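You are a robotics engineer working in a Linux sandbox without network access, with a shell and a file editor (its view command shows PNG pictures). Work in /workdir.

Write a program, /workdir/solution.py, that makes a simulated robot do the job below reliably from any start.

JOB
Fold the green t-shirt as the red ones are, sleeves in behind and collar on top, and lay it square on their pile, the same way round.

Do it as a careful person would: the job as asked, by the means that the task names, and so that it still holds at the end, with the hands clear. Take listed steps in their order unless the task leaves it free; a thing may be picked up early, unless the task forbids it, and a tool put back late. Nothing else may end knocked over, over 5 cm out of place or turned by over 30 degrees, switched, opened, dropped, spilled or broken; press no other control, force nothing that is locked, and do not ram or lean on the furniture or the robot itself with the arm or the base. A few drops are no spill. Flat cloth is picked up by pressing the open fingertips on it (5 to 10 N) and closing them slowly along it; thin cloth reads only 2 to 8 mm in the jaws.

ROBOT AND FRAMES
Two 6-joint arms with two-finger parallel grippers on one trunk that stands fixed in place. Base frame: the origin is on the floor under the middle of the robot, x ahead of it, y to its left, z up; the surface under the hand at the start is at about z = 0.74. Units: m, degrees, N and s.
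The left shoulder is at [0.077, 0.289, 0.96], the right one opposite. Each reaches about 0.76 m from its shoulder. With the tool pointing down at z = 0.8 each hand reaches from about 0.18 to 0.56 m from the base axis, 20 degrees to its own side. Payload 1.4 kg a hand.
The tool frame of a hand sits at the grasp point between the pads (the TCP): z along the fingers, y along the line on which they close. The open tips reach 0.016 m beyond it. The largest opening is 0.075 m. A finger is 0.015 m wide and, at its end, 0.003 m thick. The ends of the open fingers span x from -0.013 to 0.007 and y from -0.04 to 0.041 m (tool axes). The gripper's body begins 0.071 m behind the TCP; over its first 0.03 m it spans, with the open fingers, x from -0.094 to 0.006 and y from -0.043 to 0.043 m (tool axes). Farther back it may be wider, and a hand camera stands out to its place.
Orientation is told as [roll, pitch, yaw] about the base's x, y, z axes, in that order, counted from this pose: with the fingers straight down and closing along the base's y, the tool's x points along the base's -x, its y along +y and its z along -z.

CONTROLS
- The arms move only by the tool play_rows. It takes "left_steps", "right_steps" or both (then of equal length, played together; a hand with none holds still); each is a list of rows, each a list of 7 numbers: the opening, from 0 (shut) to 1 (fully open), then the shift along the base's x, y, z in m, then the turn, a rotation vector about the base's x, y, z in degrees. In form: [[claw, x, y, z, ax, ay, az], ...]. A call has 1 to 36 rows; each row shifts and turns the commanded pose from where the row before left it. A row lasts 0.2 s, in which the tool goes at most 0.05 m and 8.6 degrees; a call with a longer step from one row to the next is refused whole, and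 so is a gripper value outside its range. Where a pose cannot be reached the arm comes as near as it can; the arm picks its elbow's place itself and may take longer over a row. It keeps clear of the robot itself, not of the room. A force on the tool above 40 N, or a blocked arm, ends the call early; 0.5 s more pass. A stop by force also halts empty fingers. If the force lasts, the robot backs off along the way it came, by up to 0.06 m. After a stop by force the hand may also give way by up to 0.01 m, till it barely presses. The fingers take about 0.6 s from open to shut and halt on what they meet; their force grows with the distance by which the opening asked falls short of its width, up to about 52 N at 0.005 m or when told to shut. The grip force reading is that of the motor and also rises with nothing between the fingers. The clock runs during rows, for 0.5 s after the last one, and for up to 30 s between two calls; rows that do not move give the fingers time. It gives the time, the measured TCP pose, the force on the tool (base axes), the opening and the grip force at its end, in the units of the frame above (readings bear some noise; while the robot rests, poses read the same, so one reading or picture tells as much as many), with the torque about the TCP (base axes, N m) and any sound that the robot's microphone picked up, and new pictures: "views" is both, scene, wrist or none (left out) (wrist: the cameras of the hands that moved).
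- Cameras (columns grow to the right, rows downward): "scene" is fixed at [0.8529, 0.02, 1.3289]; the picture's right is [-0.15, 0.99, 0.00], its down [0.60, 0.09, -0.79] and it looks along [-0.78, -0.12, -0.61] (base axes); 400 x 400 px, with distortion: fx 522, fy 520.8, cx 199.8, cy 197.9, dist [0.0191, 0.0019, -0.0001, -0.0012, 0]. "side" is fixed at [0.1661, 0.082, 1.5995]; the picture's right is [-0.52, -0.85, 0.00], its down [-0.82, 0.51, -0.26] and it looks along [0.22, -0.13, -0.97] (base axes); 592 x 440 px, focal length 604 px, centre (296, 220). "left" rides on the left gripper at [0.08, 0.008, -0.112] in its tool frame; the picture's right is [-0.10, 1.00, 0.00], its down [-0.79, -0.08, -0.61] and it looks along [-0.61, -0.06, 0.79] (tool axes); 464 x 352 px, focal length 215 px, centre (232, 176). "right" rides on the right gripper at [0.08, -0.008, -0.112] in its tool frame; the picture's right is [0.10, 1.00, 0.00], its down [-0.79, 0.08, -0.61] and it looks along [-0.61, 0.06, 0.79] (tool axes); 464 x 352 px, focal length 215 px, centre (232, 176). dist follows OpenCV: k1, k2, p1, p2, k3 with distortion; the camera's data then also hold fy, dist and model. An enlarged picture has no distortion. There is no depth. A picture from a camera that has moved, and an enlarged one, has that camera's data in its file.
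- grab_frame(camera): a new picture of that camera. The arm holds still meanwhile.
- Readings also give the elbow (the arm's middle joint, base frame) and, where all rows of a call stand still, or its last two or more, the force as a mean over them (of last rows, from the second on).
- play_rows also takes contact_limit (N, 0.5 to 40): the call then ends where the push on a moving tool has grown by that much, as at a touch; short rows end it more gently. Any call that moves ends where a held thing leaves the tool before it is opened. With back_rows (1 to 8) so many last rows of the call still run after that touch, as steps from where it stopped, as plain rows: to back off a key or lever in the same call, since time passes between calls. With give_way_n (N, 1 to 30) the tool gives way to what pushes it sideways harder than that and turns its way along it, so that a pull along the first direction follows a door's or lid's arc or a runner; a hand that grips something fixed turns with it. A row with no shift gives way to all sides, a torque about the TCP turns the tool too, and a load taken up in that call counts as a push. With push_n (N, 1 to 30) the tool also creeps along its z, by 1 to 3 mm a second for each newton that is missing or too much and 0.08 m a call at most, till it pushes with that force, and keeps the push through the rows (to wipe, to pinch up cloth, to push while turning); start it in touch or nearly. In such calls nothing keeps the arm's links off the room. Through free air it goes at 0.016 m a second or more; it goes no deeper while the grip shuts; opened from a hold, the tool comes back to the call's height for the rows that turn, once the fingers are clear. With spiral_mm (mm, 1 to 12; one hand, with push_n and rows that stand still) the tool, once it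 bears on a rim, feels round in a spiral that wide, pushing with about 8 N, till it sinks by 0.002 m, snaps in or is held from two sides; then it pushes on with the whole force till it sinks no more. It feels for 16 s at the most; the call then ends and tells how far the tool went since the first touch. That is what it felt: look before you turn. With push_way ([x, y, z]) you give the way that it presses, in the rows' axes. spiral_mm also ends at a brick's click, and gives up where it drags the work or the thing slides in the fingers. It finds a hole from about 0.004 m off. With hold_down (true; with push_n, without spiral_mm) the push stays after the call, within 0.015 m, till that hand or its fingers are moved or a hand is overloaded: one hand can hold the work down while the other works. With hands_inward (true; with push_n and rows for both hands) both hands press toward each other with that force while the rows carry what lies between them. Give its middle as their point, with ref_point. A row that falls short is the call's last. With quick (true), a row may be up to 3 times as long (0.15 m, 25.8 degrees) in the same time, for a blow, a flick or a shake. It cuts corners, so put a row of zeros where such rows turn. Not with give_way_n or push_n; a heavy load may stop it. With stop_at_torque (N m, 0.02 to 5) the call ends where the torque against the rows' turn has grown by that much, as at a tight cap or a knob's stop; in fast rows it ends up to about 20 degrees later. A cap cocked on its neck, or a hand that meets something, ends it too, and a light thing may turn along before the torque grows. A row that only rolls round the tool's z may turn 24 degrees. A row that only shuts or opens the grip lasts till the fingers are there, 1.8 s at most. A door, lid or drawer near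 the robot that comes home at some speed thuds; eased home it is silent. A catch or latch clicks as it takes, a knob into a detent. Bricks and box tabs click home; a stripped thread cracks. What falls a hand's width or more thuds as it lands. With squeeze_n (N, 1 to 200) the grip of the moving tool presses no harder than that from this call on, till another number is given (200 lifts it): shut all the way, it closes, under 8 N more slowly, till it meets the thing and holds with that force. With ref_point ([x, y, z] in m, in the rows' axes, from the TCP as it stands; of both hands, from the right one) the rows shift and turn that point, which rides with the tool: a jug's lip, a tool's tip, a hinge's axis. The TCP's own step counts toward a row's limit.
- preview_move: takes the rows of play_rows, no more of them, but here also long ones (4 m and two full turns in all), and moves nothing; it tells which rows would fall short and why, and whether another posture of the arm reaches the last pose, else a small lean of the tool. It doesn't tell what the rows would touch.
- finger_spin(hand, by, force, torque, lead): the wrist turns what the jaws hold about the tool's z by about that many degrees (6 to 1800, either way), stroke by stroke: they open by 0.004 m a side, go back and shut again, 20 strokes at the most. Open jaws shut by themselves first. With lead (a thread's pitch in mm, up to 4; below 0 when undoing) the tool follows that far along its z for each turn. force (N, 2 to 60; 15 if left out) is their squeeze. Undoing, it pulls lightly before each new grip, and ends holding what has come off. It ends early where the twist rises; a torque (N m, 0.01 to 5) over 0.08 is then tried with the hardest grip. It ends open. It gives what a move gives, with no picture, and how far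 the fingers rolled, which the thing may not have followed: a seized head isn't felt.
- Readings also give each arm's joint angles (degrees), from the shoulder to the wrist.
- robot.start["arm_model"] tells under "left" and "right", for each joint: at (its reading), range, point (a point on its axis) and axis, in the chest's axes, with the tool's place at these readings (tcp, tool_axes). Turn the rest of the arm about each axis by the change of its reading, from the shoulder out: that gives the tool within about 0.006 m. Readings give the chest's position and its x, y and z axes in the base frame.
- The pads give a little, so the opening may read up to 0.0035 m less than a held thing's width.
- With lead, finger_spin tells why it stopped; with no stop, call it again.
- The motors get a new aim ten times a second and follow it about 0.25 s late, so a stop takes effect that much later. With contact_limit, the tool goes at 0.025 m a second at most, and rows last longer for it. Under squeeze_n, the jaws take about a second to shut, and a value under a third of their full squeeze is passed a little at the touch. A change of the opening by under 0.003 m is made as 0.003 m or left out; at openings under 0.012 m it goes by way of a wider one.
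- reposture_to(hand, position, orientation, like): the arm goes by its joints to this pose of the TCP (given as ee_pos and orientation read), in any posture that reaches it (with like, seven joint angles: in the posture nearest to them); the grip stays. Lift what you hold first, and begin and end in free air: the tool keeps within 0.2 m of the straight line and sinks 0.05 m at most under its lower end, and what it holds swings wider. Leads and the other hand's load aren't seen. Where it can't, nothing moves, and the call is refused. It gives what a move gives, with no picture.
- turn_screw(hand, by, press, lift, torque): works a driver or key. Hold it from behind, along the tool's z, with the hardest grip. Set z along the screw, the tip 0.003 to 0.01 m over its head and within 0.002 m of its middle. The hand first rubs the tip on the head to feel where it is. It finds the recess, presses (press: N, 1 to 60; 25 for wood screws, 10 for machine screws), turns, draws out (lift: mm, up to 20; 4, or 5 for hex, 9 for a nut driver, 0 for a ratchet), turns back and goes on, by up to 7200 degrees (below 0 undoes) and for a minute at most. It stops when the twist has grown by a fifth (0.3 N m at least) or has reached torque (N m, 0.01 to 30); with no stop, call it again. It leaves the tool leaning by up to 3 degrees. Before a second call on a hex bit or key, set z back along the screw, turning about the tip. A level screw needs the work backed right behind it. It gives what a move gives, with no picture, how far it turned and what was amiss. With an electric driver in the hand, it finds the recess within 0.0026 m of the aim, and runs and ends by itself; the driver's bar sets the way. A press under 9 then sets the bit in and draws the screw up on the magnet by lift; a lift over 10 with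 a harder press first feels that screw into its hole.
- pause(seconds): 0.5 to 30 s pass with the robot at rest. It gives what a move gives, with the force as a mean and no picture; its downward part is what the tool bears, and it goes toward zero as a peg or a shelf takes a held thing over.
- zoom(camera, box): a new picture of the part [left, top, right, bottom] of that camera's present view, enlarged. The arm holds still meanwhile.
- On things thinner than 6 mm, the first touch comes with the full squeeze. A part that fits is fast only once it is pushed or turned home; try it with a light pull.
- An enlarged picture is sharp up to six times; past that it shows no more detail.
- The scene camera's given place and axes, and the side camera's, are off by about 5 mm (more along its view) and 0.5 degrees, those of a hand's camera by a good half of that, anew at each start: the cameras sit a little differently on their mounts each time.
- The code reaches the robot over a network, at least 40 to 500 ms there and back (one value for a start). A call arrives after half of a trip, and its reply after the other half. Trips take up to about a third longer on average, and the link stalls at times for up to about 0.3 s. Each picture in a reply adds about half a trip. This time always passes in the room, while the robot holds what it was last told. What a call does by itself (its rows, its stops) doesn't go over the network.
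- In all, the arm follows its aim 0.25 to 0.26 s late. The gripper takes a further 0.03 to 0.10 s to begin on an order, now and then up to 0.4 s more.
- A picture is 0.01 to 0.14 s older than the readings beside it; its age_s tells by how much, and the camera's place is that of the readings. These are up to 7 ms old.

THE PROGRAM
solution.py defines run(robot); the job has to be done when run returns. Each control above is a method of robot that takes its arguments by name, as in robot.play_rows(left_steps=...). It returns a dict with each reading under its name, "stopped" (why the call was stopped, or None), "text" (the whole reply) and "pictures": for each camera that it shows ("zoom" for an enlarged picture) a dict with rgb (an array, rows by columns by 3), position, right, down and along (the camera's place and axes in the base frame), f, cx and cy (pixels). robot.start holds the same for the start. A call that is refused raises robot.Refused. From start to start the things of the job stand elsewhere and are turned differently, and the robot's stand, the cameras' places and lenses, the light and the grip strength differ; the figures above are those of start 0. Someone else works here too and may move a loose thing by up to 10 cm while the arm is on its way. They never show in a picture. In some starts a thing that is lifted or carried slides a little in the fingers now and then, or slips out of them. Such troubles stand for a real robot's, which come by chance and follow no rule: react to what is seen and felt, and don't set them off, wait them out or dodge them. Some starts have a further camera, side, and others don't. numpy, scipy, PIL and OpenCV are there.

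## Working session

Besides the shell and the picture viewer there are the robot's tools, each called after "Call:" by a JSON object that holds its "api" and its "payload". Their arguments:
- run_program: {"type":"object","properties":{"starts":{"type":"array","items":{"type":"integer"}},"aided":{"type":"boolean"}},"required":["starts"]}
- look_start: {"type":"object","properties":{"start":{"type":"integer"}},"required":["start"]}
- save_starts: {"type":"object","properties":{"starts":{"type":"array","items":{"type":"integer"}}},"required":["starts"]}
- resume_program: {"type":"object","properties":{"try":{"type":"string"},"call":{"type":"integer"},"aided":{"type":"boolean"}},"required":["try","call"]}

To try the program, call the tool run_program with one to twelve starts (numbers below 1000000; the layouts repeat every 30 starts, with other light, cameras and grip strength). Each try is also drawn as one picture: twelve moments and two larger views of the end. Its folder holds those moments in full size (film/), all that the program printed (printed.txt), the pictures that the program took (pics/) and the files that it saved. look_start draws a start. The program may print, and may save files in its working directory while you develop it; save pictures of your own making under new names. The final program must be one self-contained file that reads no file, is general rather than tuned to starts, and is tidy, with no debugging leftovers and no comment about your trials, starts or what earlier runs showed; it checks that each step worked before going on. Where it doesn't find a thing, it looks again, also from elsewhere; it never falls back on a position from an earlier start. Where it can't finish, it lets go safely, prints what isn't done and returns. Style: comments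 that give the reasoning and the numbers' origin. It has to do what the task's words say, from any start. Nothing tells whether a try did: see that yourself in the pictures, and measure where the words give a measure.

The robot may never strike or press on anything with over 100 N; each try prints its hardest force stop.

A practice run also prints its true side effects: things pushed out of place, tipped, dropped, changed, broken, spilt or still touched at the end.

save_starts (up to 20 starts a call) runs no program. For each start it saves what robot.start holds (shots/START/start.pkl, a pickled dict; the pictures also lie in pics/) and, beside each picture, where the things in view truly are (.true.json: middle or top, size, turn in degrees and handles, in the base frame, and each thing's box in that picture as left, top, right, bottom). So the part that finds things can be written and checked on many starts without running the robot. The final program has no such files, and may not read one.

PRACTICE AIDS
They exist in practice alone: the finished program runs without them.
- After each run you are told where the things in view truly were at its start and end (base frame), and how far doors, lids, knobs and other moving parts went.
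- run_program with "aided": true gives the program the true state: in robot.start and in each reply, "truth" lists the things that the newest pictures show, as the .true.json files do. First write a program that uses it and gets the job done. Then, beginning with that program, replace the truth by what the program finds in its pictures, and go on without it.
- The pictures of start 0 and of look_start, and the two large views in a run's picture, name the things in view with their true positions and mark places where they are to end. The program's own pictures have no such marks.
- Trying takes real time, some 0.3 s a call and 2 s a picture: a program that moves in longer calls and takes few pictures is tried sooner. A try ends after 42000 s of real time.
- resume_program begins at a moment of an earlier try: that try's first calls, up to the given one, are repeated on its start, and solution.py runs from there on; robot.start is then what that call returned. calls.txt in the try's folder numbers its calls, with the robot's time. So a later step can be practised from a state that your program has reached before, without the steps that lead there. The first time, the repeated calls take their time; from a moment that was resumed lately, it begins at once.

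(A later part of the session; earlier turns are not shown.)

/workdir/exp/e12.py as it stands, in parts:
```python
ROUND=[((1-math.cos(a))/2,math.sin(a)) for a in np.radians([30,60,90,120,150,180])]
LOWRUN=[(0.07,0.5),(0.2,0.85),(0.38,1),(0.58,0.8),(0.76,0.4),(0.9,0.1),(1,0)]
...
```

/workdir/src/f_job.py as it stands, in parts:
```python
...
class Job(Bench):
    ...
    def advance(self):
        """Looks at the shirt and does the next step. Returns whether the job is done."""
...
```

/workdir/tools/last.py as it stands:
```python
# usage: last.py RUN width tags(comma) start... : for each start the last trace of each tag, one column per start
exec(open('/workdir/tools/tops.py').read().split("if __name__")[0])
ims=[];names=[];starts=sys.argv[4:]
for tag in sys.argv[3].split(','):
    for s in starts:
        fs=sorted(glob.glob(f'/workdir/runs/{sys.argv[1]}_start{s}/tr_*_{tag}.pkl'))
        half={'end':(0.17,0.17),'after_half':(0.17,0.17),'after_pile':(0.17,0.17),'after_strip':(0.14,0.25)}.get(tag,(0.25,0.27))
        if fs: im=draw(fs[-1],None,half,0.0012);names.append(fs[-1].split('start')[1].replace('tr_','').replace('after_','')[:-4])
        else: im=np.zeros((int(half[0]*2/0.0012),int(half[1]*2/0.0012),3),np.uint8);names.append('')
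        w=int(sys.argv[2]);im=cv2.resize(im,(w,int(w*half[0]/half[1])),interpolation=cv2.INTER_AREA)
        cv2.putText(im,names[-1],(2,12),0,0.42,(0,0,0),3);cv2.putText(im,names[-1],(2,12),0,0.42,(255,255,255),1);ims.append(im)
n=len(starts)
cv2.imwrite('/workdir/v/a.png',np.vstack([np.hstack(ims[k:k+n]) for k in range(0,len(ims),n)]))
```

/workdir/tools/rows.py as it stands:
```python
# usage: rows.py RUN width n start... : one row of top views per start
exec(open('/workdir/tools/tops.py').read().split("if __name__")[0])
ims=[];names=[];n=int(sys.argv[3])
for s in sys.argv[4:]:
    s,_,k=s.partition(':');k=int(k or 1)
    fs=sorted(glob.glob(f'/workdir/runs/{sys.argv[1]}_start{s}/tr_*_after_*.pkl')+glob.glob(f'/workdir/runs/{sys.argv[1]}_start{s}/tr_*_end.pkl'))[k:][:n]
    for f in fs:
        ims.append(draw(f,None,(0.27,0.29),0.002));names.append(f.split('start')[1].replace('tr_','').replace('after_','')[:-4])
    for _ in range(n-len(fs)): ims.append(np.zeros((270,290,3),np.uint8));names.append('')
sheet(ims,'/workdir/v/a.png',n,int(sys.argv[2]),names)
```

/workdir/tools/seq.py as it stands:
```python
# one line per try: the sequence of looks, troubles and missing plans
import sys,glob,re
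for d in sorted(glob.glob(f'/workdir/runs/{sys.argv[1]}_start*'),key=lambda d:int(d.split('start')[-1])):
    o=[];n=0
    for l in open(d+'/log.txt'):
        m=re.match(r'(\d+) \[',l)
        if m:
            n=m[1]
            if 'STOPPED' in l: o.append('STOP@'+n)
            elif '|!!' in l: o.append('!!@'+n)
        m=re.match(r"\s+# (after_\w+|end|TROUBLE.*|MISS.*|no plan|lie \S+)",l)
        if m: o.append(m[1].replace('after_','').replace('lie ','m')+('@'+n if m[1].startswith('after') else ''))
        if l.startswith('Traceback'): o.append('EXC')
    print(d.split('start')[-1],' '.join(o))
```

Call:
{"api": "run_program", "payload": {"starts": [0,3,12,1,9,5,4,8,13,17,27,2], "aided": true}}

```text
start 0: the program ran to its end; ended at 238 s after 174 calls; force stops 0; side effects: none; picture: runs/019_start0/film.png
truly, at the start (base frame, m): green t-shirt middle [0.445, 0.033, 0.767], its own corners (two of the hem, then the upper outer ends) [[0.434, 0.119, 0.742], [0.435, 0.077, 0.742], [0.497, -0.016, 0.741], [0.393, 0.094, 0.751]], the middle of its top edge [0.438, 0.127, 0.743], 24% lying open; folded red t-shirt middle [0.41, -0.431, 0.771], turned -89.0 degrees; folded red t-shirt middle [0.42, -0.427, 0.75], turned -91.0 degrees
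truly, at the end (base frame, m): green t-shirt middle [0.4, -0.429, 0.794], its own corners (two of the hem, then the upper outer ends) [[0.486, -0.403, 0.788], [0.481, -0.466, 0.794], [0.444, -0.424, 0.787], [0.408, -0.494, 0.801]], the middle of its top edge [0.497, -0.441, 0.788], 26% lying open; folded red t-shirt middle [0.408, -0.432, 0.771], turned -89.0 degrees; folded red t-shirt middle [0.42, -0.427, 0.75], turned -91.0 degrees

start 3: the program ran to its end; ended at 209 s after 131 calls; force stops 0; side effects: none; picture: runs/019_start3/film.png
truly, at the start (base frame, m): green t-shirt middle [0.383, -0.029, 0.767], its own corners (two of the hem, then the upper outer ends) [[0.382, 0.058, 0.742], [0.378, 0.016, 0.742], [0.428, -0.084, 0.741], [0.339, 0.038, 0.751]], the middle of its top edge [0.387, 0.064, 0.743], 24% lying open; folded red t-shirt middle [0.41, -0.431, 0.771], turned -89.0 degrees; folded red t-shirt middle [0.42, -0.427, 0.75], turned -91.0 degrees
truly, at the end (base frame, m): green t-shirt middle [0.44, 0.023, 0.747], its own corners (two of the hem, then the upper outer ends) [[0.273, 0.219, 0.746], [0.572, 0.23, 0.742], [0.674, -0.004, 0.752], [0.24, -0.129, 0.741]], the middle of its top edge [0.485, -0.118, 0.743], 80% lying open
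EXC TypeError("can't multiply sequence by non-int of type 'numpy.bool'")

start 12: the program ran to its end; ended at 322 s after 207 calls; force stops 0; side effects: none; picture: runs/019_start12/film.png
truly, at the start (base frame, m): green t-shirt middle [0.387, 0.017, 0.767], its own corners (two of the hem, then the upper outer ends) [[0.424, 0.096, 0.742], [0.403, 0.06, 0.742], [0.405, -0.052, 0.741], [0.376, 0.097, 0.751]], the middle of its top edge [0.431, 0.1, 0.743], 24% lying open; folded red t-shirt middle [0.41, -0.431, 0.771], turned -89.0 degrees; folded red t-shirt middle [0.42, -0.427, 0.75], turned -91.0 degrees
truly, at the end (base frame, m): green t-shirt middle [0.345, 0.009, 0.747], its own corners (two of the hem, then the upper outer ends) [[0.244, 0.263, 0.75], [0.501, 0.151, 0.742], [0.443, -0.176, 0.748], [0.463, 0.032, 0.749]], the middle of its top edge [0.28, -0.14, 0.764], 57% lying open; folded red t-shirt middle [0.41, -0.431, 0.771], turned -89.0 degrees; folded red t-shirt middle [0.42, -0.427, 0.75], turned -91.0 degrees

start 1: the program ran to its end; ended at 314 s after 178 calls; force stops 0; side effects: none; picture: runs/019_start1/film.png
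truly, at the start (base frame, m): green t-shirt middle [0.377, -0.067, 0.767], its own corners (two of the hem, then the upper outer ends) [[0.355, 0.018, 0.742], [0.362, -0.024, 0.742], [0.434, -0.11, 0.741], [0.318, -0.012, 0.751]], the middle of its top edge [0.359, 0.025, 0.743], 24% lying open; folded red t-shirt middle [0.36, -0.481, 0.771], turned -89.0 degrees; folded red t-shirt middle [0.37, -0.477, 0.75], turned -91.0 degrees
truly, at the end (base frame, m): green t-shirt middle [0.396, -0.01, 0.747], its own corners (two of the hem, then the upper outer ends) [[0.321, 0.166, 0.753], [0.413, 0.204, 0.745], [0.656, -0.049, 0.745], [0.257, -0.17, 0.756]], the middle of its top edge [0.44, -0.187, 0.742], 73% lying open; folded red t-shirt middle [0.36, -0.481, 0.771], turned -89.0 degrees; folded red t-shirt middle [0.37, -0.477, 0.75], turned -91.0 degrees

start 9: the program ran to its end; ended at 240 s after 163 calls; force stops 1, the hardest at 40 N; side effects: none; picture: runs/019_start9/film.png
truly, at the start (base frame, m): green t-shirt middle [0.344, -0.028, 0.767], its own corners (two of the hem, then the upper outer ends) [[0.376, 0.053, 0.742], [0.357, 0.016, 0.742], [0.365, -0.096, 0.741], [0.329, 0.051, 0.751]], the middle of its top edge [0.384, 0.057, 0.743], 24% lying open; folded red t-shirt middle [0.36, -0.481, 0.771], turned -89.0 degrees; folded red t-shirt middle [0.37, -0.477, 0.75], turned -91.0 degrees
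truly, at the end (base frame, m): green t-shirt middle [0.449, 0.0, 0.746], its own corners (two of the hem, then the upper outer ends) [[0.579, 0.157, 0.744], [0.289, 0.168, 0.742], [0.233, -0.166, 0.747], [0.663, -0.037, 0.742]], the middle of its top edge [0.491, -0.175, 0.742], 86% lying open
EXC TypeError("can't multiply sequence by non-int of type 'numpy.bool'")

start 5: the program ran to its end; ended at 237 s after 155 calls; force stops 0; side effects: none; picture: runs/019_start5/film.png
truly, at the start (base frame, m): green t-shirt middle [0.418, -0.192, 0.767], its own corners (two of the hem, then the upper outer ends) [[0.427, -0.106, 0.742], [0.419, -0.147, 0.742], [0.457, -0.252, 0.741], [0.382, -0.121, 0.751]], the middle of its top edge [0.433, -0.1, 0.743], 24% lying open; folded red t-shirt middle [0.36, -0.581, 0.771], turned -89.0 degrees; folded red t-shirt middle [0.37, -0.577, 0.75], turned -91.0 degrees
truly, at the end (base frame, m): green t-shirt middle [0.343, -0.578, 0.792], its own corners (two of the hem, then the upper outer ends) [[0.464, -0.554, 0.79], [0.46, -0.611, 0.794], [0.342, -0.588, 0.786], [0.341, -0.629, 0.796]], the middle of its top edge [0.435, -0.572, 0.787], 28% lying open; folded red t-shirt middle [0.36, -0.581, 0.771], turned -89.0 degrees; folded red t-shirt middle [0.37, -0.577, 0.75], turned -91.0 degrees

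start 4: the simulator could not run this start; take another

start 8: the program ran to its end; ended at 271 s after 182 calls; force stops 0; side effects: none; picture: runs/019_start8/film.png
truly, at the start (base frame, m): green t-shirt middle [0.362, -0.208, 0.767], its own corners (two of the hem, then the upper outer ends) [[0.366, -0.121, 0.742], [0.36, -0.162, 0.742], [0.405, -0.265, 0.741], [0.322, -0.138, 0.751]], the middle of its top edge [0.371, -0.114, 0.743], 24% lying open; folded red t-shirt middle [0.41, -0.681, 0.771], turned -89.0 degrees
truly, at the end (base frame, m): green t-shirt middle [0.393, -0.683, 0.792], its own corners (two of the hem, then the upper outer ends) [[0.518, -0.642, 0.788], [0.521, -0.74, 0.795], [0.373, -0.735, 0.791], [0.39, -0.733, 0.797]], the middle of its top edge [0.474, -0.708, 0.787], 31% lying open; folded red t-shirt middle [0.41, -0.681, 0.771], turned -89.0 degrees; folded red t-shirt middle [0.42, -0.677, 0.75], turned -91.0 degrees

start 13: the program ran to its end; ended at 268 s after 188 calls; force stops 0; side effects: none; picture: runs/019_start13/film.png
truly, at the start (base frame, m): green t-shirt middle [0.433, -0.117, 0.767], its own corners (two of the hem, then the upper outer ends) [[0.401, -0.036, 0.742], [0.413, -0.076, 0.742], [0.495, -0.151, 0.741], [0.368, -0.069, 0.751]], the middle of its top edge [0.403, -0.028, 0.743], 24% lying open; folded red t-shirt middle [0.41, -0.581, 0.771], turned -89.0 degrees; folded red t-shirt middle [0.42, -0.577, 0.75], turned -91.0 degrees
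truly, at the end (base frame, m): green t-shirt middle [0.401, -0.589, 0.796], its own corners (two of the hem, then the upper outer ends) [[0.499, -0.55, 0.788], [0.487, -0.657, 0.795], [0.359, -0.593, 0.786], [0.412, -0.65, 0.814]], the middle of its top edge [0.488, -0.628, 0.799], 27% lying open; folded red t-shirt middle [0.41, -0.581, 0.771], turned -89.0 degrees; folded red t-shirt middle [0.42, -0.577, 0.75], turned -91.0 degrees

start 17: the program ran to its end; ended at 260 s after 182 calls; force stops 0; side effects: none; picture: runs/019_start17/film.png
truly, at the start (base frame, m): green t-shirt middle [0.52, -0.099, 0.767], its own corners (two of the hem, then the upper outer ends) [[0.509, -0.013, 0.742], [0.511, -0.055, 0.742], [0.572, -0.149, 0.741], [0.469, -0.037, 0.751]], the middle of its top edge [0.514, -0.006, 0.743], 24% lying open; folded red t-shirt middle [0.46, -0.581, 0.771], turned -89.0 degrees; folded red t-shirt middle [0.47, -0.577, 0.75], turned -91.0 degrees
truly, at the end (base frame, m): green t-shirt middle [0.434, -0.579, 0.793], its own corners (two of the hem, then the upper outer ends) [[0.559, -0.55, 0.79], [0.555, -0.604, 0.793], [0.445, -0.6, 0.786], [0.42, -0.625, 0.795]], the middle of its top edge [0.513, -0.569, 0.787], 30% lying open; folded red t-shirt middle [0.457, -0.582, 0.771], turned -86.0 degrees; folded red t-shirt middle [0.47, -0.577, 0.75], turned -91.0 degrees

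start 27: the program ran to its end; ended at 334 s after 210 calls; force stops 0; side effects: none; picture: runs/019_start27/film.png
truly, at the start (base frame, m): green t-shirt middle [0.492, -0.352, 0.767], its own corners (two of the hem, then the upper outer ends) [[0.497, -0.265, 0.742], [0.491, -0.307, 0.742], [0.534, -0.409, 0.741], [0.452, -0.282, 0.751]], the middle of its top edge [0.502, -0.259, 0.743], 24% lying open; folded red t-shirt middle [0.46, -0.731, 0.771], turned -89.0 degrees; folded red t-shirt middle [0.47, -0.727, 0.75], turned -91.0 degrees
truly, at the end (base frame, m): green t-shirt middle [0.364, -0.092, 0.746], its own corners (two of the hem, then the upper outer ends) [[0.367, -0.01, 0.742], [0.295, 0.163, 0.751], [0.591, -0.001, 0.745], [0.284, -0.297, 0.773]], the middle of its top edge [0.477, -0.233, 0.742], 74% lying open

start 2: the program ran to its end; ended at 379 s after 221 calls; force stops 0; side effects: none; picture: runs/019_start2/film.png
truly, at the start (base frame, m): green t-shirt middle [0.47, -0.303, 0.767], its own corners (two of the hem, then the upper outer ends) [[0.451, -0.218, 0.742], [0.456, -0.26, 0.742], [0.525, -0.347, 0.741], [0.413, -0.246, 0.751]], the middle of its top edge [0.454, -0.211, 0.743], 24% lying open
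truly, at the end (base frame, m): green t-shirt middle [0.369, -0.108, 0.735], its own corners (two of the hem, then the upper outer ends) [[0.348, 0.112, 0.747], [0.523, 0.091, 0.742], [0.557, -0.253, 0.746], [0.321, -0.236, 0.755]], the middle of its top edge [0.301, -0.293, 0.744], 70% lying open
```

```bash
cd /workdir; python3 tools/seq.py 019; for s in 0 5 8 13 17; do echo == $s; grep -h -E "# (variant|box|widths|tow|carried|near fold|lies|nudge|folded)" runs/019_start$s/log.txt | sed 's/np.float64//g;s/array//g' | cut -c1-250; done
```

```text
0 start@56 m0.27 spread@77 m0.67 hem@88 m1.31 side@100 m1.08 over@111 m0.82 strip@124 half@137 pile@153 nudge@162 nudge@171
1 start@59 m0.3 spread@80 m0.64 hem@91 m1.42 no plan no plan hem@101 m1.11 side@113 m1.24 over@124 m0.82 strip@137 no plan half@150 m0.35 spread@170 m0.42
2 start@60 m0.3 spread@81 m0.53 hem@92 m0.66 hem@102 m0.62 no plan spread@124 m0.59 no plan no plan spread@148 m0.82 side@162 m0.54 no plan no plan MISS the fingers missed the cloth side@172 m0.65 side@187 m0.87 over@199 m0.9 strip@212 no plan no plan no plan no plan m0.44
3 start@56 m0.28 spread@77 m0.51 side@88 m0.75 side@98 m0.99 no plan side@108 m0.97 no plan STOP@112 side@120 m0.96 no plan side@131 m0.79 EXC
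4 start@56 m0.27 spread@78 m0.48 side@90 m0.85 side@101 m0.79 over@113 m0.85 strip@126 half@139 pile@155 nudge@164 nudge@173 nudge@182
5 start@56 m0.28 spread@76 m0.56 hem@90 m0.84 side@100 m1.0 over@112 m0.87 strip@125 half@138 pile@152
8 start@56 m0.28 spread@76 m0.61 hem@87 m1.25 side@98 m1.23 over@110 m0.85 strip@123 half@136 pile@152 nudge@161 nudge@170 nudge@179
9 start@56 m0.27 STOP@61 TROUBLE an arm was held up on its way spread@71 m0.25 spread@92 m0.3 spread@112 m0.64 no plan hem@122 m0.57 hem@132 m0.74 no plan side@142 m0.64 side@153 m0.64 side@163 m0.71 EXC
12 start@56 m0.3 spread@81 m0.58 hem@92 m0.61 side@103 m0.93 over@115 m0.87 strip@128 no plan no plan half@141 m0.35 spread@165 m0.4 hem@175 m0.46 no plan MISS the cloth isn't where it was seen hem@189 m0.35
13 start@56 m0.28 spread@80 m0.61 hem@91 m0.89 side@105 m0.91 over@116 m0.85 strip@129 half@142 pile@158 nudge@167 nudge@176 nudge@185
17 start@60 m0.28 spread@80 m0.58 hem@91 m0.93 side@105 m1.12 over@116 m0.84 strip@131 half@144 pile@158 nudge@165 nudge@172 nudge@179
27 start@62 m0.27 spread@82 m0.56 hem@93 m1.1 side@104 m1.24 over@116 m0.89 strip@131 MISS the fingers missed the cloth strip@139 half@152 m0.32 spread@172 m0.41 spread@193 m0.4
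== 0
   # variant {'edge': True, 'edge2': True, 'hem': 0.022, 'slack': {'left': 0.005, 'right': 0.045}, 'drop': 0.012, 'lean': 20, 'neck': 0.014, 'rise': 0.55, 'over': 0.04, 'back': 0, 'straight': 0.24, 'lift': 0.042, 'mass': 0.012, 'fine': 0.009} False
   # near fold -0.083 -0.088 rough 0.0011 print 0.0
   # folded {'left': (([0.398, 0.219, 0.753]), ([0.398, 0.221]), 0.004), 'right': (([ 0.37 , -0.091,  0.756]), ([ 0.363, -0.096]), 0.0029)}
   # box [0.349 0.027] -87.8 [0.417 0.172] out 0.01 in 0.01
   # widths [0.173, 0.175, 0.175, 0.172, 0.169] creases 0.7
   # folded {'left': (([0.277, 0.169, 0.769]), ([0.27 , 0.182]), 0.0035), 'right': (([0.411, 0.181, 0.768]), ([0.414, 0.18 ]), 0.0027)}
   # box [0.341 0.139] 92.8 [0.183 0.176] out 0.004 in 0.074
   # widths [0.18, 0.181, 0.18, 0.177, 0.172] creases 11.5
   # tow 0.24 79 1.01 0.67
   # tow 0.2 64 0.96 0.66
   # tow 0.16 57 0.95 0.66
   # carried [ 0.341 -0.494  0.797] [ 0.337 -0.496] 0.0042
   # box [ 0.409 -0.419] 7.6 [0.194 0.171] out 0.007 in 0.068
   # widths [0.174, 0.18, 0.176, 0.171, 0.174] creases 0.0
   # lies [0.004 0.011] 7.6 [0.199 0.171] 0.025
   # nudge [ 0.045 -0.068] [-0.012 -0.016] expect [-0.001  0.   ] 0.7
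   # box [ 0.408 -0.423] 5.6 [0.193 0.174] out 0.008 in 0.068
   # widths [0.175, 0.182, 0.181, 0.175, 0.176] creases 1.2
   # lies [0.003 0.008] 5.6 [0.2   0.174] 0.018
   # nudge [ 0.045 -0.069] [-0.008 -0.012] expect [ 0.001 -0.001] 0.8
   # box [ 0.407 -0.425] 90.8 [0.176 0.193] out 0.008 in 0.085
   # widths [0.193, 0.194, 0.194, 0.2, 0.197] creases 1.7
   # lies [-0.001  0.008] 90.8 [0.182 0.193] 0.197
== 5
   # variant {'edge': False, 'edge2': False, 'hem': 0.022, 'slack': {'left': 0.005, 'right': 0.035}, 'drop': 0.012, 'lean': 40, 'neck': 0.014, 'rise': 0.7, 'over': 0.04, 'back': 12, 'straight': 0.12, 'lift': 0.042, 'mass': 0.012, 'fine': 0.009} True
   # near fold -0.074 -0.099 rough 0.0009 print 0.0
   # folded {'left': (([0.411, 0.188, 0.753]), ([0.411, 0.194]), 0.0038), 'right': (([ 0.375, -0.099,  0.761]), ([ 0.358, -0.104]), 0.0038)}
   # box [ 0.348 -0.005] -88.6 [0.421 0.18 ] out 0.01 in 0.011
   # widths [0.173, 0.183, 0.185, 0.183, 0.181] creases 2.8
   # folded {'left': (([0.27 , 0.146, 0.769]), ([0.262, 0.15 ]), 0.0032), 'right': (([0.414, 0.147, 0.765]), ([0.419, 0.15 ]), 0.0023)}
   # box [0.334 0.131] 82.8 [0.205 0.181] out 0.007 in 0.055
   # widths [0.194, 0.189, 0.186, 0.183, 0.177] creases 18.2
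   # tow 0.12 42 1.01 0.61
   # carried [ 0.281 -0.649  0.799] [ 0.278 -0.651] 0.007
   # box [ 0.36  -0.576] 2.1 [0.212 0.183] out 0.004 in 0.05
   # widths [0.186, 0.186, 0.183, 0.185, 0.178] creases 0.4
   # lies [0.002 0.002] -0.0 [0.214 0.183] 0.003
== 8
   # variant {'edge': True, 'edge2': False, 'hem': 0.022, 'slack': {'left': 0.005, 'right': 0.035}, 'drop': 0.025, 'lean': 40, 'neck': 0.011, 'rise': 0.7, 'over': 0.04, 'back': 0, 'straight': 0.24, 'lift': 0.042, 'mass': 0.012, 'fine': 0.009} True
   # near fold -0.066 -0.091 rough 0.0009 print 0.0
   # folded {'left': (([0.423, 0.168, 0.767]), ([0.421, 0.17 ]), 0.0031), 'right': (([ 0.371, -0.141,  0.765]), ([ 0.363, -0.144]), 0.0031)}
   # box [ 0.352 -0.033] -87.2 [0.418 0.176] out 0.01 in 0.012
   # widths [0.181, 0.179, 0.176, 0.175, 0.174] creases 1.4
   # folded {'left': (([0.277, 0.113, 0.768]), ([0.27 , 0.122]), 0.0031), 'right': (([0.414, 0.117, 0.766]), ([0.421, 0.121]), 0.0022)}
   # box [0.339 0.107] 86.3 [0.208 0.183] out 0.006 in 0.048
   # widths [0.181, 0.183, 0.188, 0.19, 0.19] creases 16.2
   # tow 0.24 76 1.18 0.72
   # tow 0.2 62 1.14 0.69
   # carried [ 0.333 -0.743  0.804] [ 0.322 -0.749] 0.0053
   # box [ 0.422 -0.676] -2.0 [0.206 0.192] out 0.009 in 0.035
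   # widths [0.187, 0.199, 0.205, 0.205, 0.193] creases 2.7
   # lies [0.02  0.001] -3.2 [0.212 0.192] 0.026
   # nudge [-0.084  0.074] [-0.02 -0.  ] expect [0.005 0.008] 0.9
   # box [ 0.416 -0.672] 1.4 [0.213 0.196] out 0.006 in 0.037
   # widths [0.185, 0.201, 0.203, 0.203, 0.197] creases 5.3
   # lies [0.014 0.006] 0.3 [0.217 0.196] 0.014
   # nudge [-0.087 -0.076] [-0.012 -0.008] expect [ 0.002 -0.003] -0.2
   # box [ 0.412 -0.676] -0.1 [0.218 0.199] out 0.008 in 0.034
   # widths [0.187, 0.202, 0.207, 0.21, 0.196] creases 4.5
   # lies [0.007 0.001] -1.2 [0.219 0.199] 0.01
   # nudge [-0.087  0.077] [-0.008 -0.   ] expect [0.001 0.004] 0.4
   # box [ 0.411 -0.675] 1.2 [0.219 0.198] out 0.008 in 0.033
   # widths [0.186, 0.204, 0.207, 0.207, 0.195] creases 5.1
   # lies [0.007 0.002] -0.0 [0.22  0.198] 0.007
== 13
   # variant {'edge': False, 'edge2': True, 'hem': 0.022, 'slack': {'left': 0.005, 'right': 0.045}, 'drop': 0.012, 'lean': 20, 'neck': 0.014, 'rise': 0.55, 'over': 0.04, 'back': 12, 'straight': 0.24, 'lift': 0.042, 'mass': 0.012, 'fine': 0.009} False
   # near fold -0.068 -0.092 rough 0.001 print 0.0
   # folded {'left': (([0.41 , 0.192, 0.75 ]), ([0.409, 0.193]), 0.0034), 'right': (([ 0.378, -0.109,  0.755]), ([ 0.368, -0.11 ]), 0.0025)}
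   # box [ 0.346 -0.004] -87.7 [0.419 0.17 ] out 0.008 in 0.013
   # widths [0.175, 0.174, 0.174, 0.166, 0.162] creases 0.6
   # folded {'left': (([0.281, 0.143, 0.767]), ([0.269, 0.149]), 0.0034), 'right': (([0.407, 0.155, 0.771]), ([0.409, 0.154]), 0.0021)}
   # box [0.345 0.109] 92.3 [0.187 0.182] out 0.007 in 0.067
   # widths [0.186, 0.185, 0.183, 0.183, 0.184] creases 19.2
   # tow 0.24 70 1.07 0.68
   # tow 0.2 56 1.05 0.68
   # carried [ 0.342 -0.647  0.799] [ 0.337 -0.649] 0.0042
   # box [ 0.412 -0.563] 6.3 [0.199 0.181] out 0.012 in 0.062
   # widths [0.177, 0.185, 0.183, 0.183, 0.183] creases 1.1
   # lies [0.006 0.016] 5.1 [0.208 0.181] 0.026
   # nudge [ 0.049 -0.072] [-0.008 -0.02 ] expect [0.006 0.002] -1.3
   # box [ 0.412 -0.567] 6.5 [0.196 0.185] out 0.014 in 0.066
   # widths [0.181, 0.188, 0.19, 0.188, 0.191] creases 3.8
   # lies [0.008 0.012] 5.3 [0.207 0.185] 0.022
   # nudge [ 0.049 -0.074] [-0.012 -0.016] expect [0.004 0.002] -1.6
   # box [ 0.414 -0.571] 8.4 [0.197 0.185] out 0.012 in 0.068
   # widths [0.182, 0.19, 0.194, 0.193, 0.19] creases 5.0
   # lies [0.009 0.008] 7.2 [0.208 0.185] 0.022
   # nudge [ 0.049 -0.075] [-0.012 -0.016] expect [ 0.005 -0.001] 0.2
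   # box [ 0.413 -0.573] 5.1 [0.196 0.187] out 0.01 in 0.067
   # widths [0.183, 0.192, 0.197, 0.195, 0.194] creases 10.5
   # lies [0.008 0.006] 3.9 [0.205 0.187] 0.015
== 17
   # variant {'edge': True, 'edge2': False, 'hem': 0.022, 'slack': {'left': 0.005, 'right': 0.035}, 'drop': 0.012, 'lean': 20, 'neck': 0.014, 'rise': 0.7, 'over': 0.04, 'back': 0, 'straight': 0.12, 'lift': 0.042, 'mass': 0.012, 'fine': 0.009} True
   # near fold -0.082 -0.089 rough 0.0009 print 0.0
   # folded {'left': (([0.4  , 0.183, 0.752]), ([0.398, 0.185]), 0.0036), 'right': (([ 0.38 , -0.117,  0.754]), ([ 0.363, -0.123]), 0.0029)}
   # box [ 0.344 -0.006] -89.0 [0.423 0.177] out 0.009 in 0.009
   # widths [0.169, 0.18, 0.18, 0.177, 0.177] creases 4.1
   # folded {'left': (([0.273, 0.148, 0.771]), ([0.264, 0.155]), 0.0025), 'right': (([0.409, 0.141, 0.768]), ([0.416, 0.149]), 0.0047)}
   # box [0.34  0.139] 86.4 [0.206 0.179] out 0.009 in 0.045
   # widths [0.193, 0.188, 0.185, 0.177, 0.174] creases 9.8
   # tow 0.12 53 1.03 0.67
   # carried [ 0.385 -0.642  0.8  ] [ 0.377 -0.642] 0.0068
   # box [ 0.471 -0.578] 0.4 [0.202 0.186] out 0.008 in 0.03
   # widths [0.185, 0.188, 0.186, 0.195, 0.174] creases 5.1
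   # lies [ 0.016 -0.006] -0.8 [0.206 0.186] 0.018
   # nudge [-0.081  0.071] [-0.016  0.004] expect [0.003 0.002] 1.3
   # box [ 0.466 -0.574] 2.4 [0.209 0.187] out 0.009 in 0.027
   # widths [0.188, 0.192, 0.189, 0.188, 0.177] creases 3.2
   # lies [ 0.014 -0.001] 1.2 [0.215 0.187] 0.016
   # nudge [-0.086 -0.071] [-0.012 -0.   ] expect [ 0.004 -0.005] -1.2
   # box [ 0.462 -0.576] -2.3 [0.213 0.19 ] out 0.009 in 0.027
   # widths [0.184, 0.192, 0.19, 0.193, 0.178] creases 3.5
   # lies [ 0.008 -0.004] -3.5 [0.216 0.19 ] 0.014
   # nudge [-0.086  0.073] [-0.012 -0.004] expect [ 0.    -0.002] 0.1
   # box [ 0.458 -0.573] 0.9 [0.217 0.186] out 0.009 in 0.053
   # widths [0.183, 0.192, 0.19, 0.187, 0.18] creases 3.1
   # lies [ 0.003 -0.001] -0.3 [0.219 0.186] 0.004
```

```bash
cd /workdir; python3 tools/last.py 019 380 after_over,after_strip,after_half,after_pile,after_nudge 0 5 8 13 17
```

```text
(no output)
```

View /workdir/v/a.png

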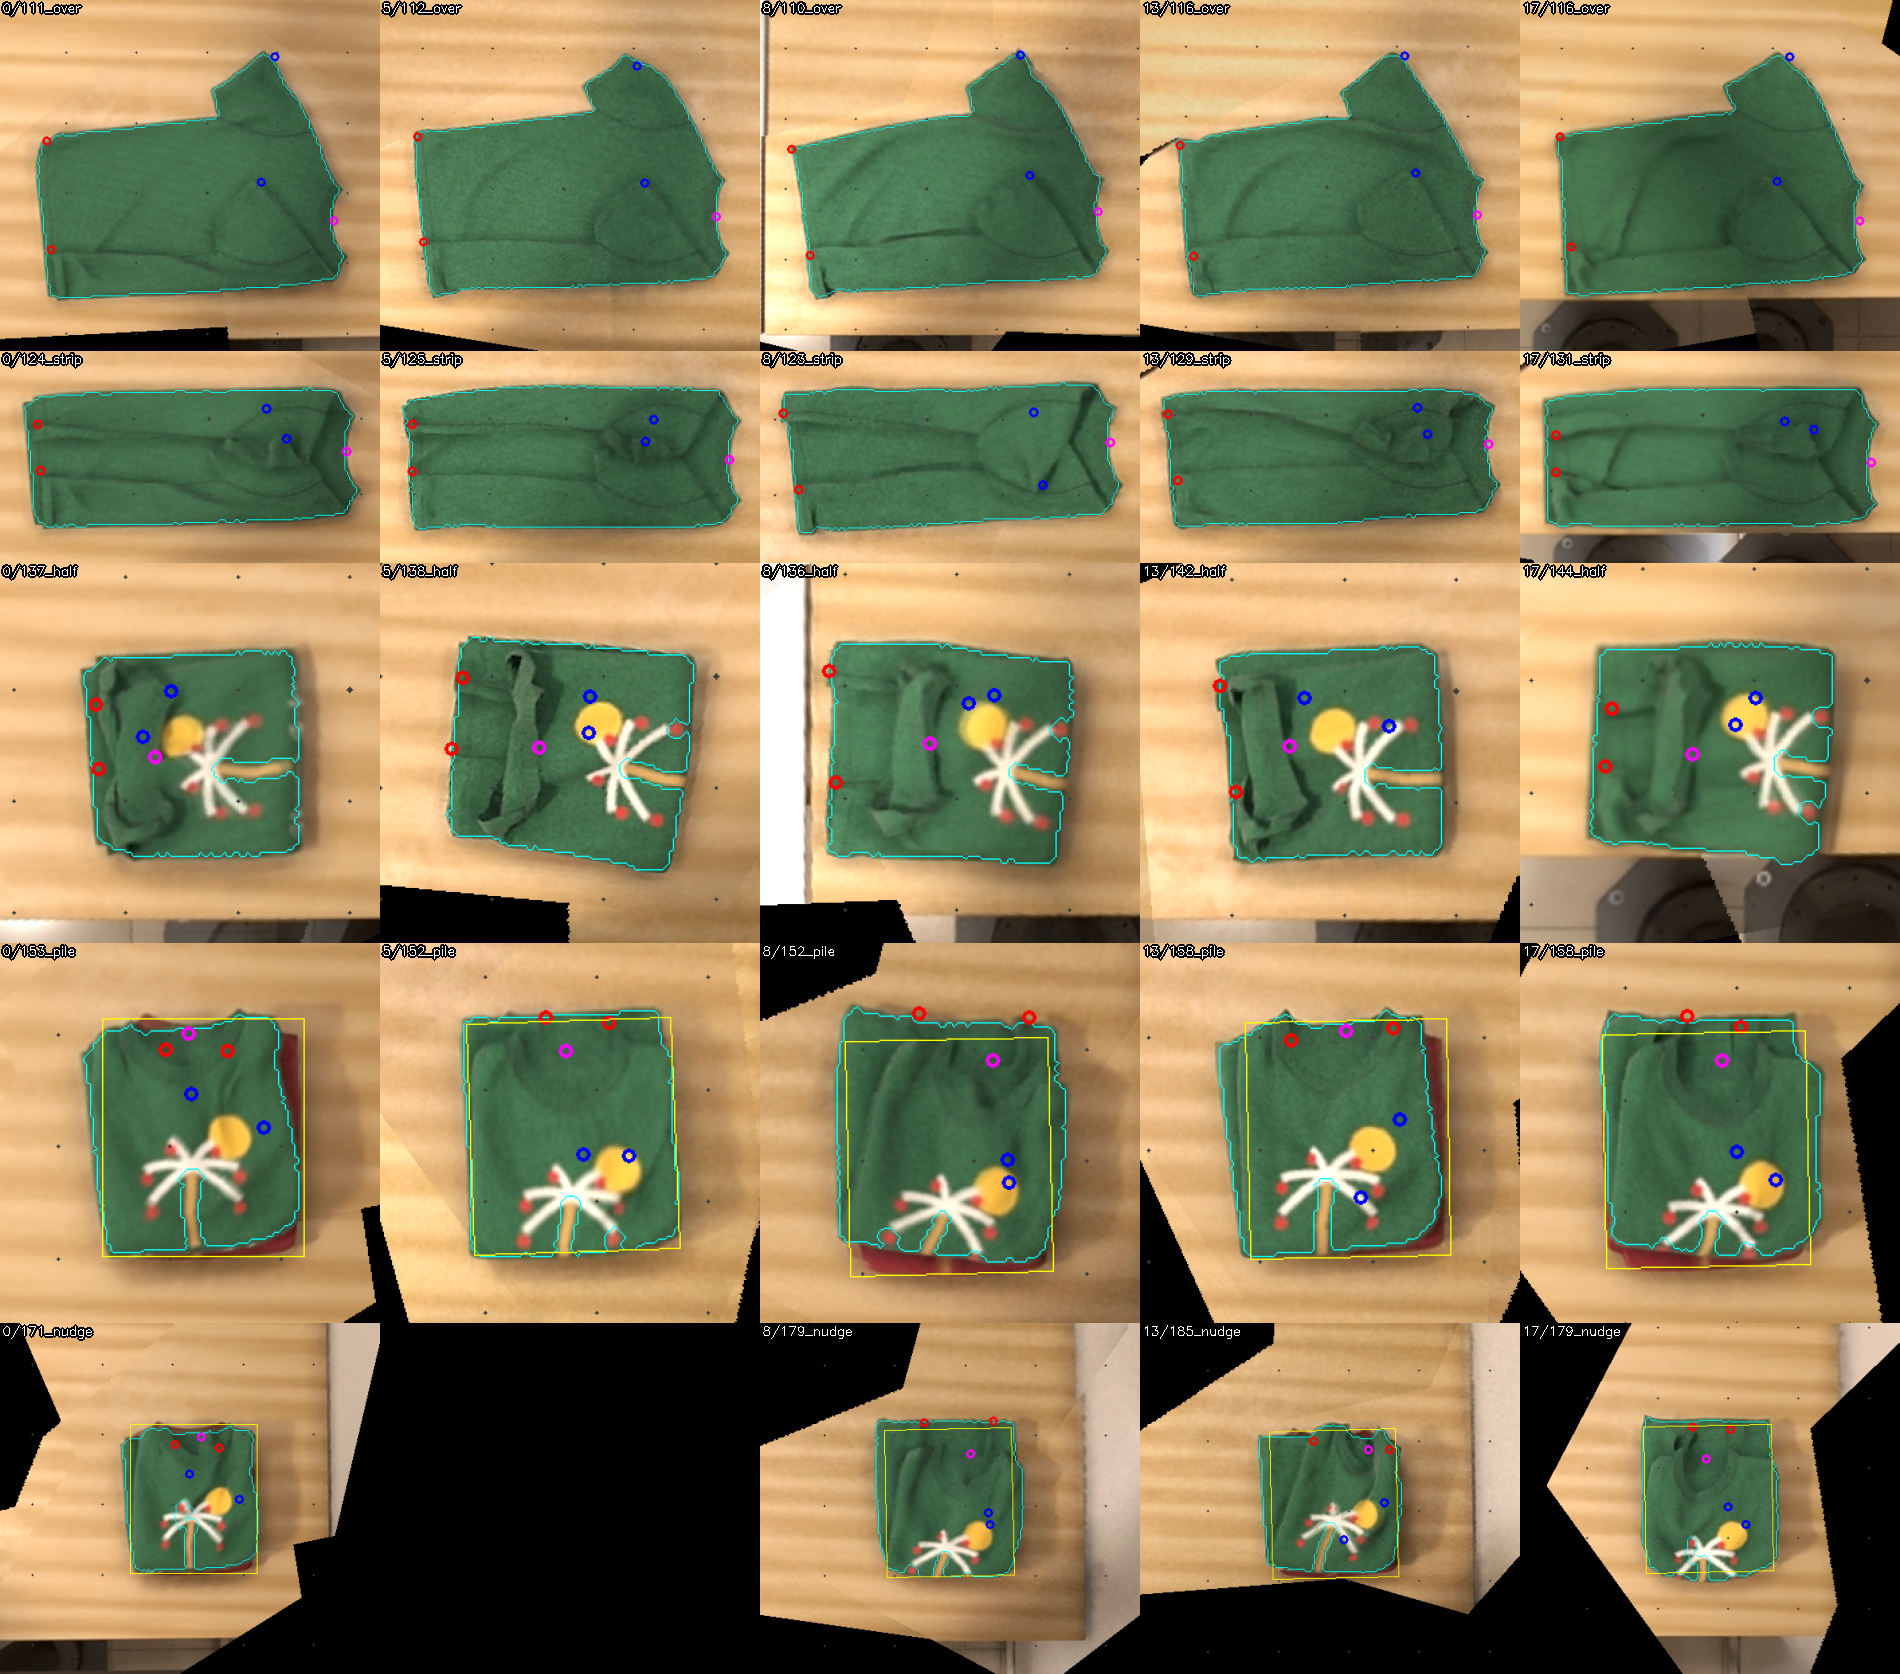

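```bash
cd /workdir
python3 tools/rows.py 019 200 10 1 2 3 9 12 27 4
```

```text
(no output)
```

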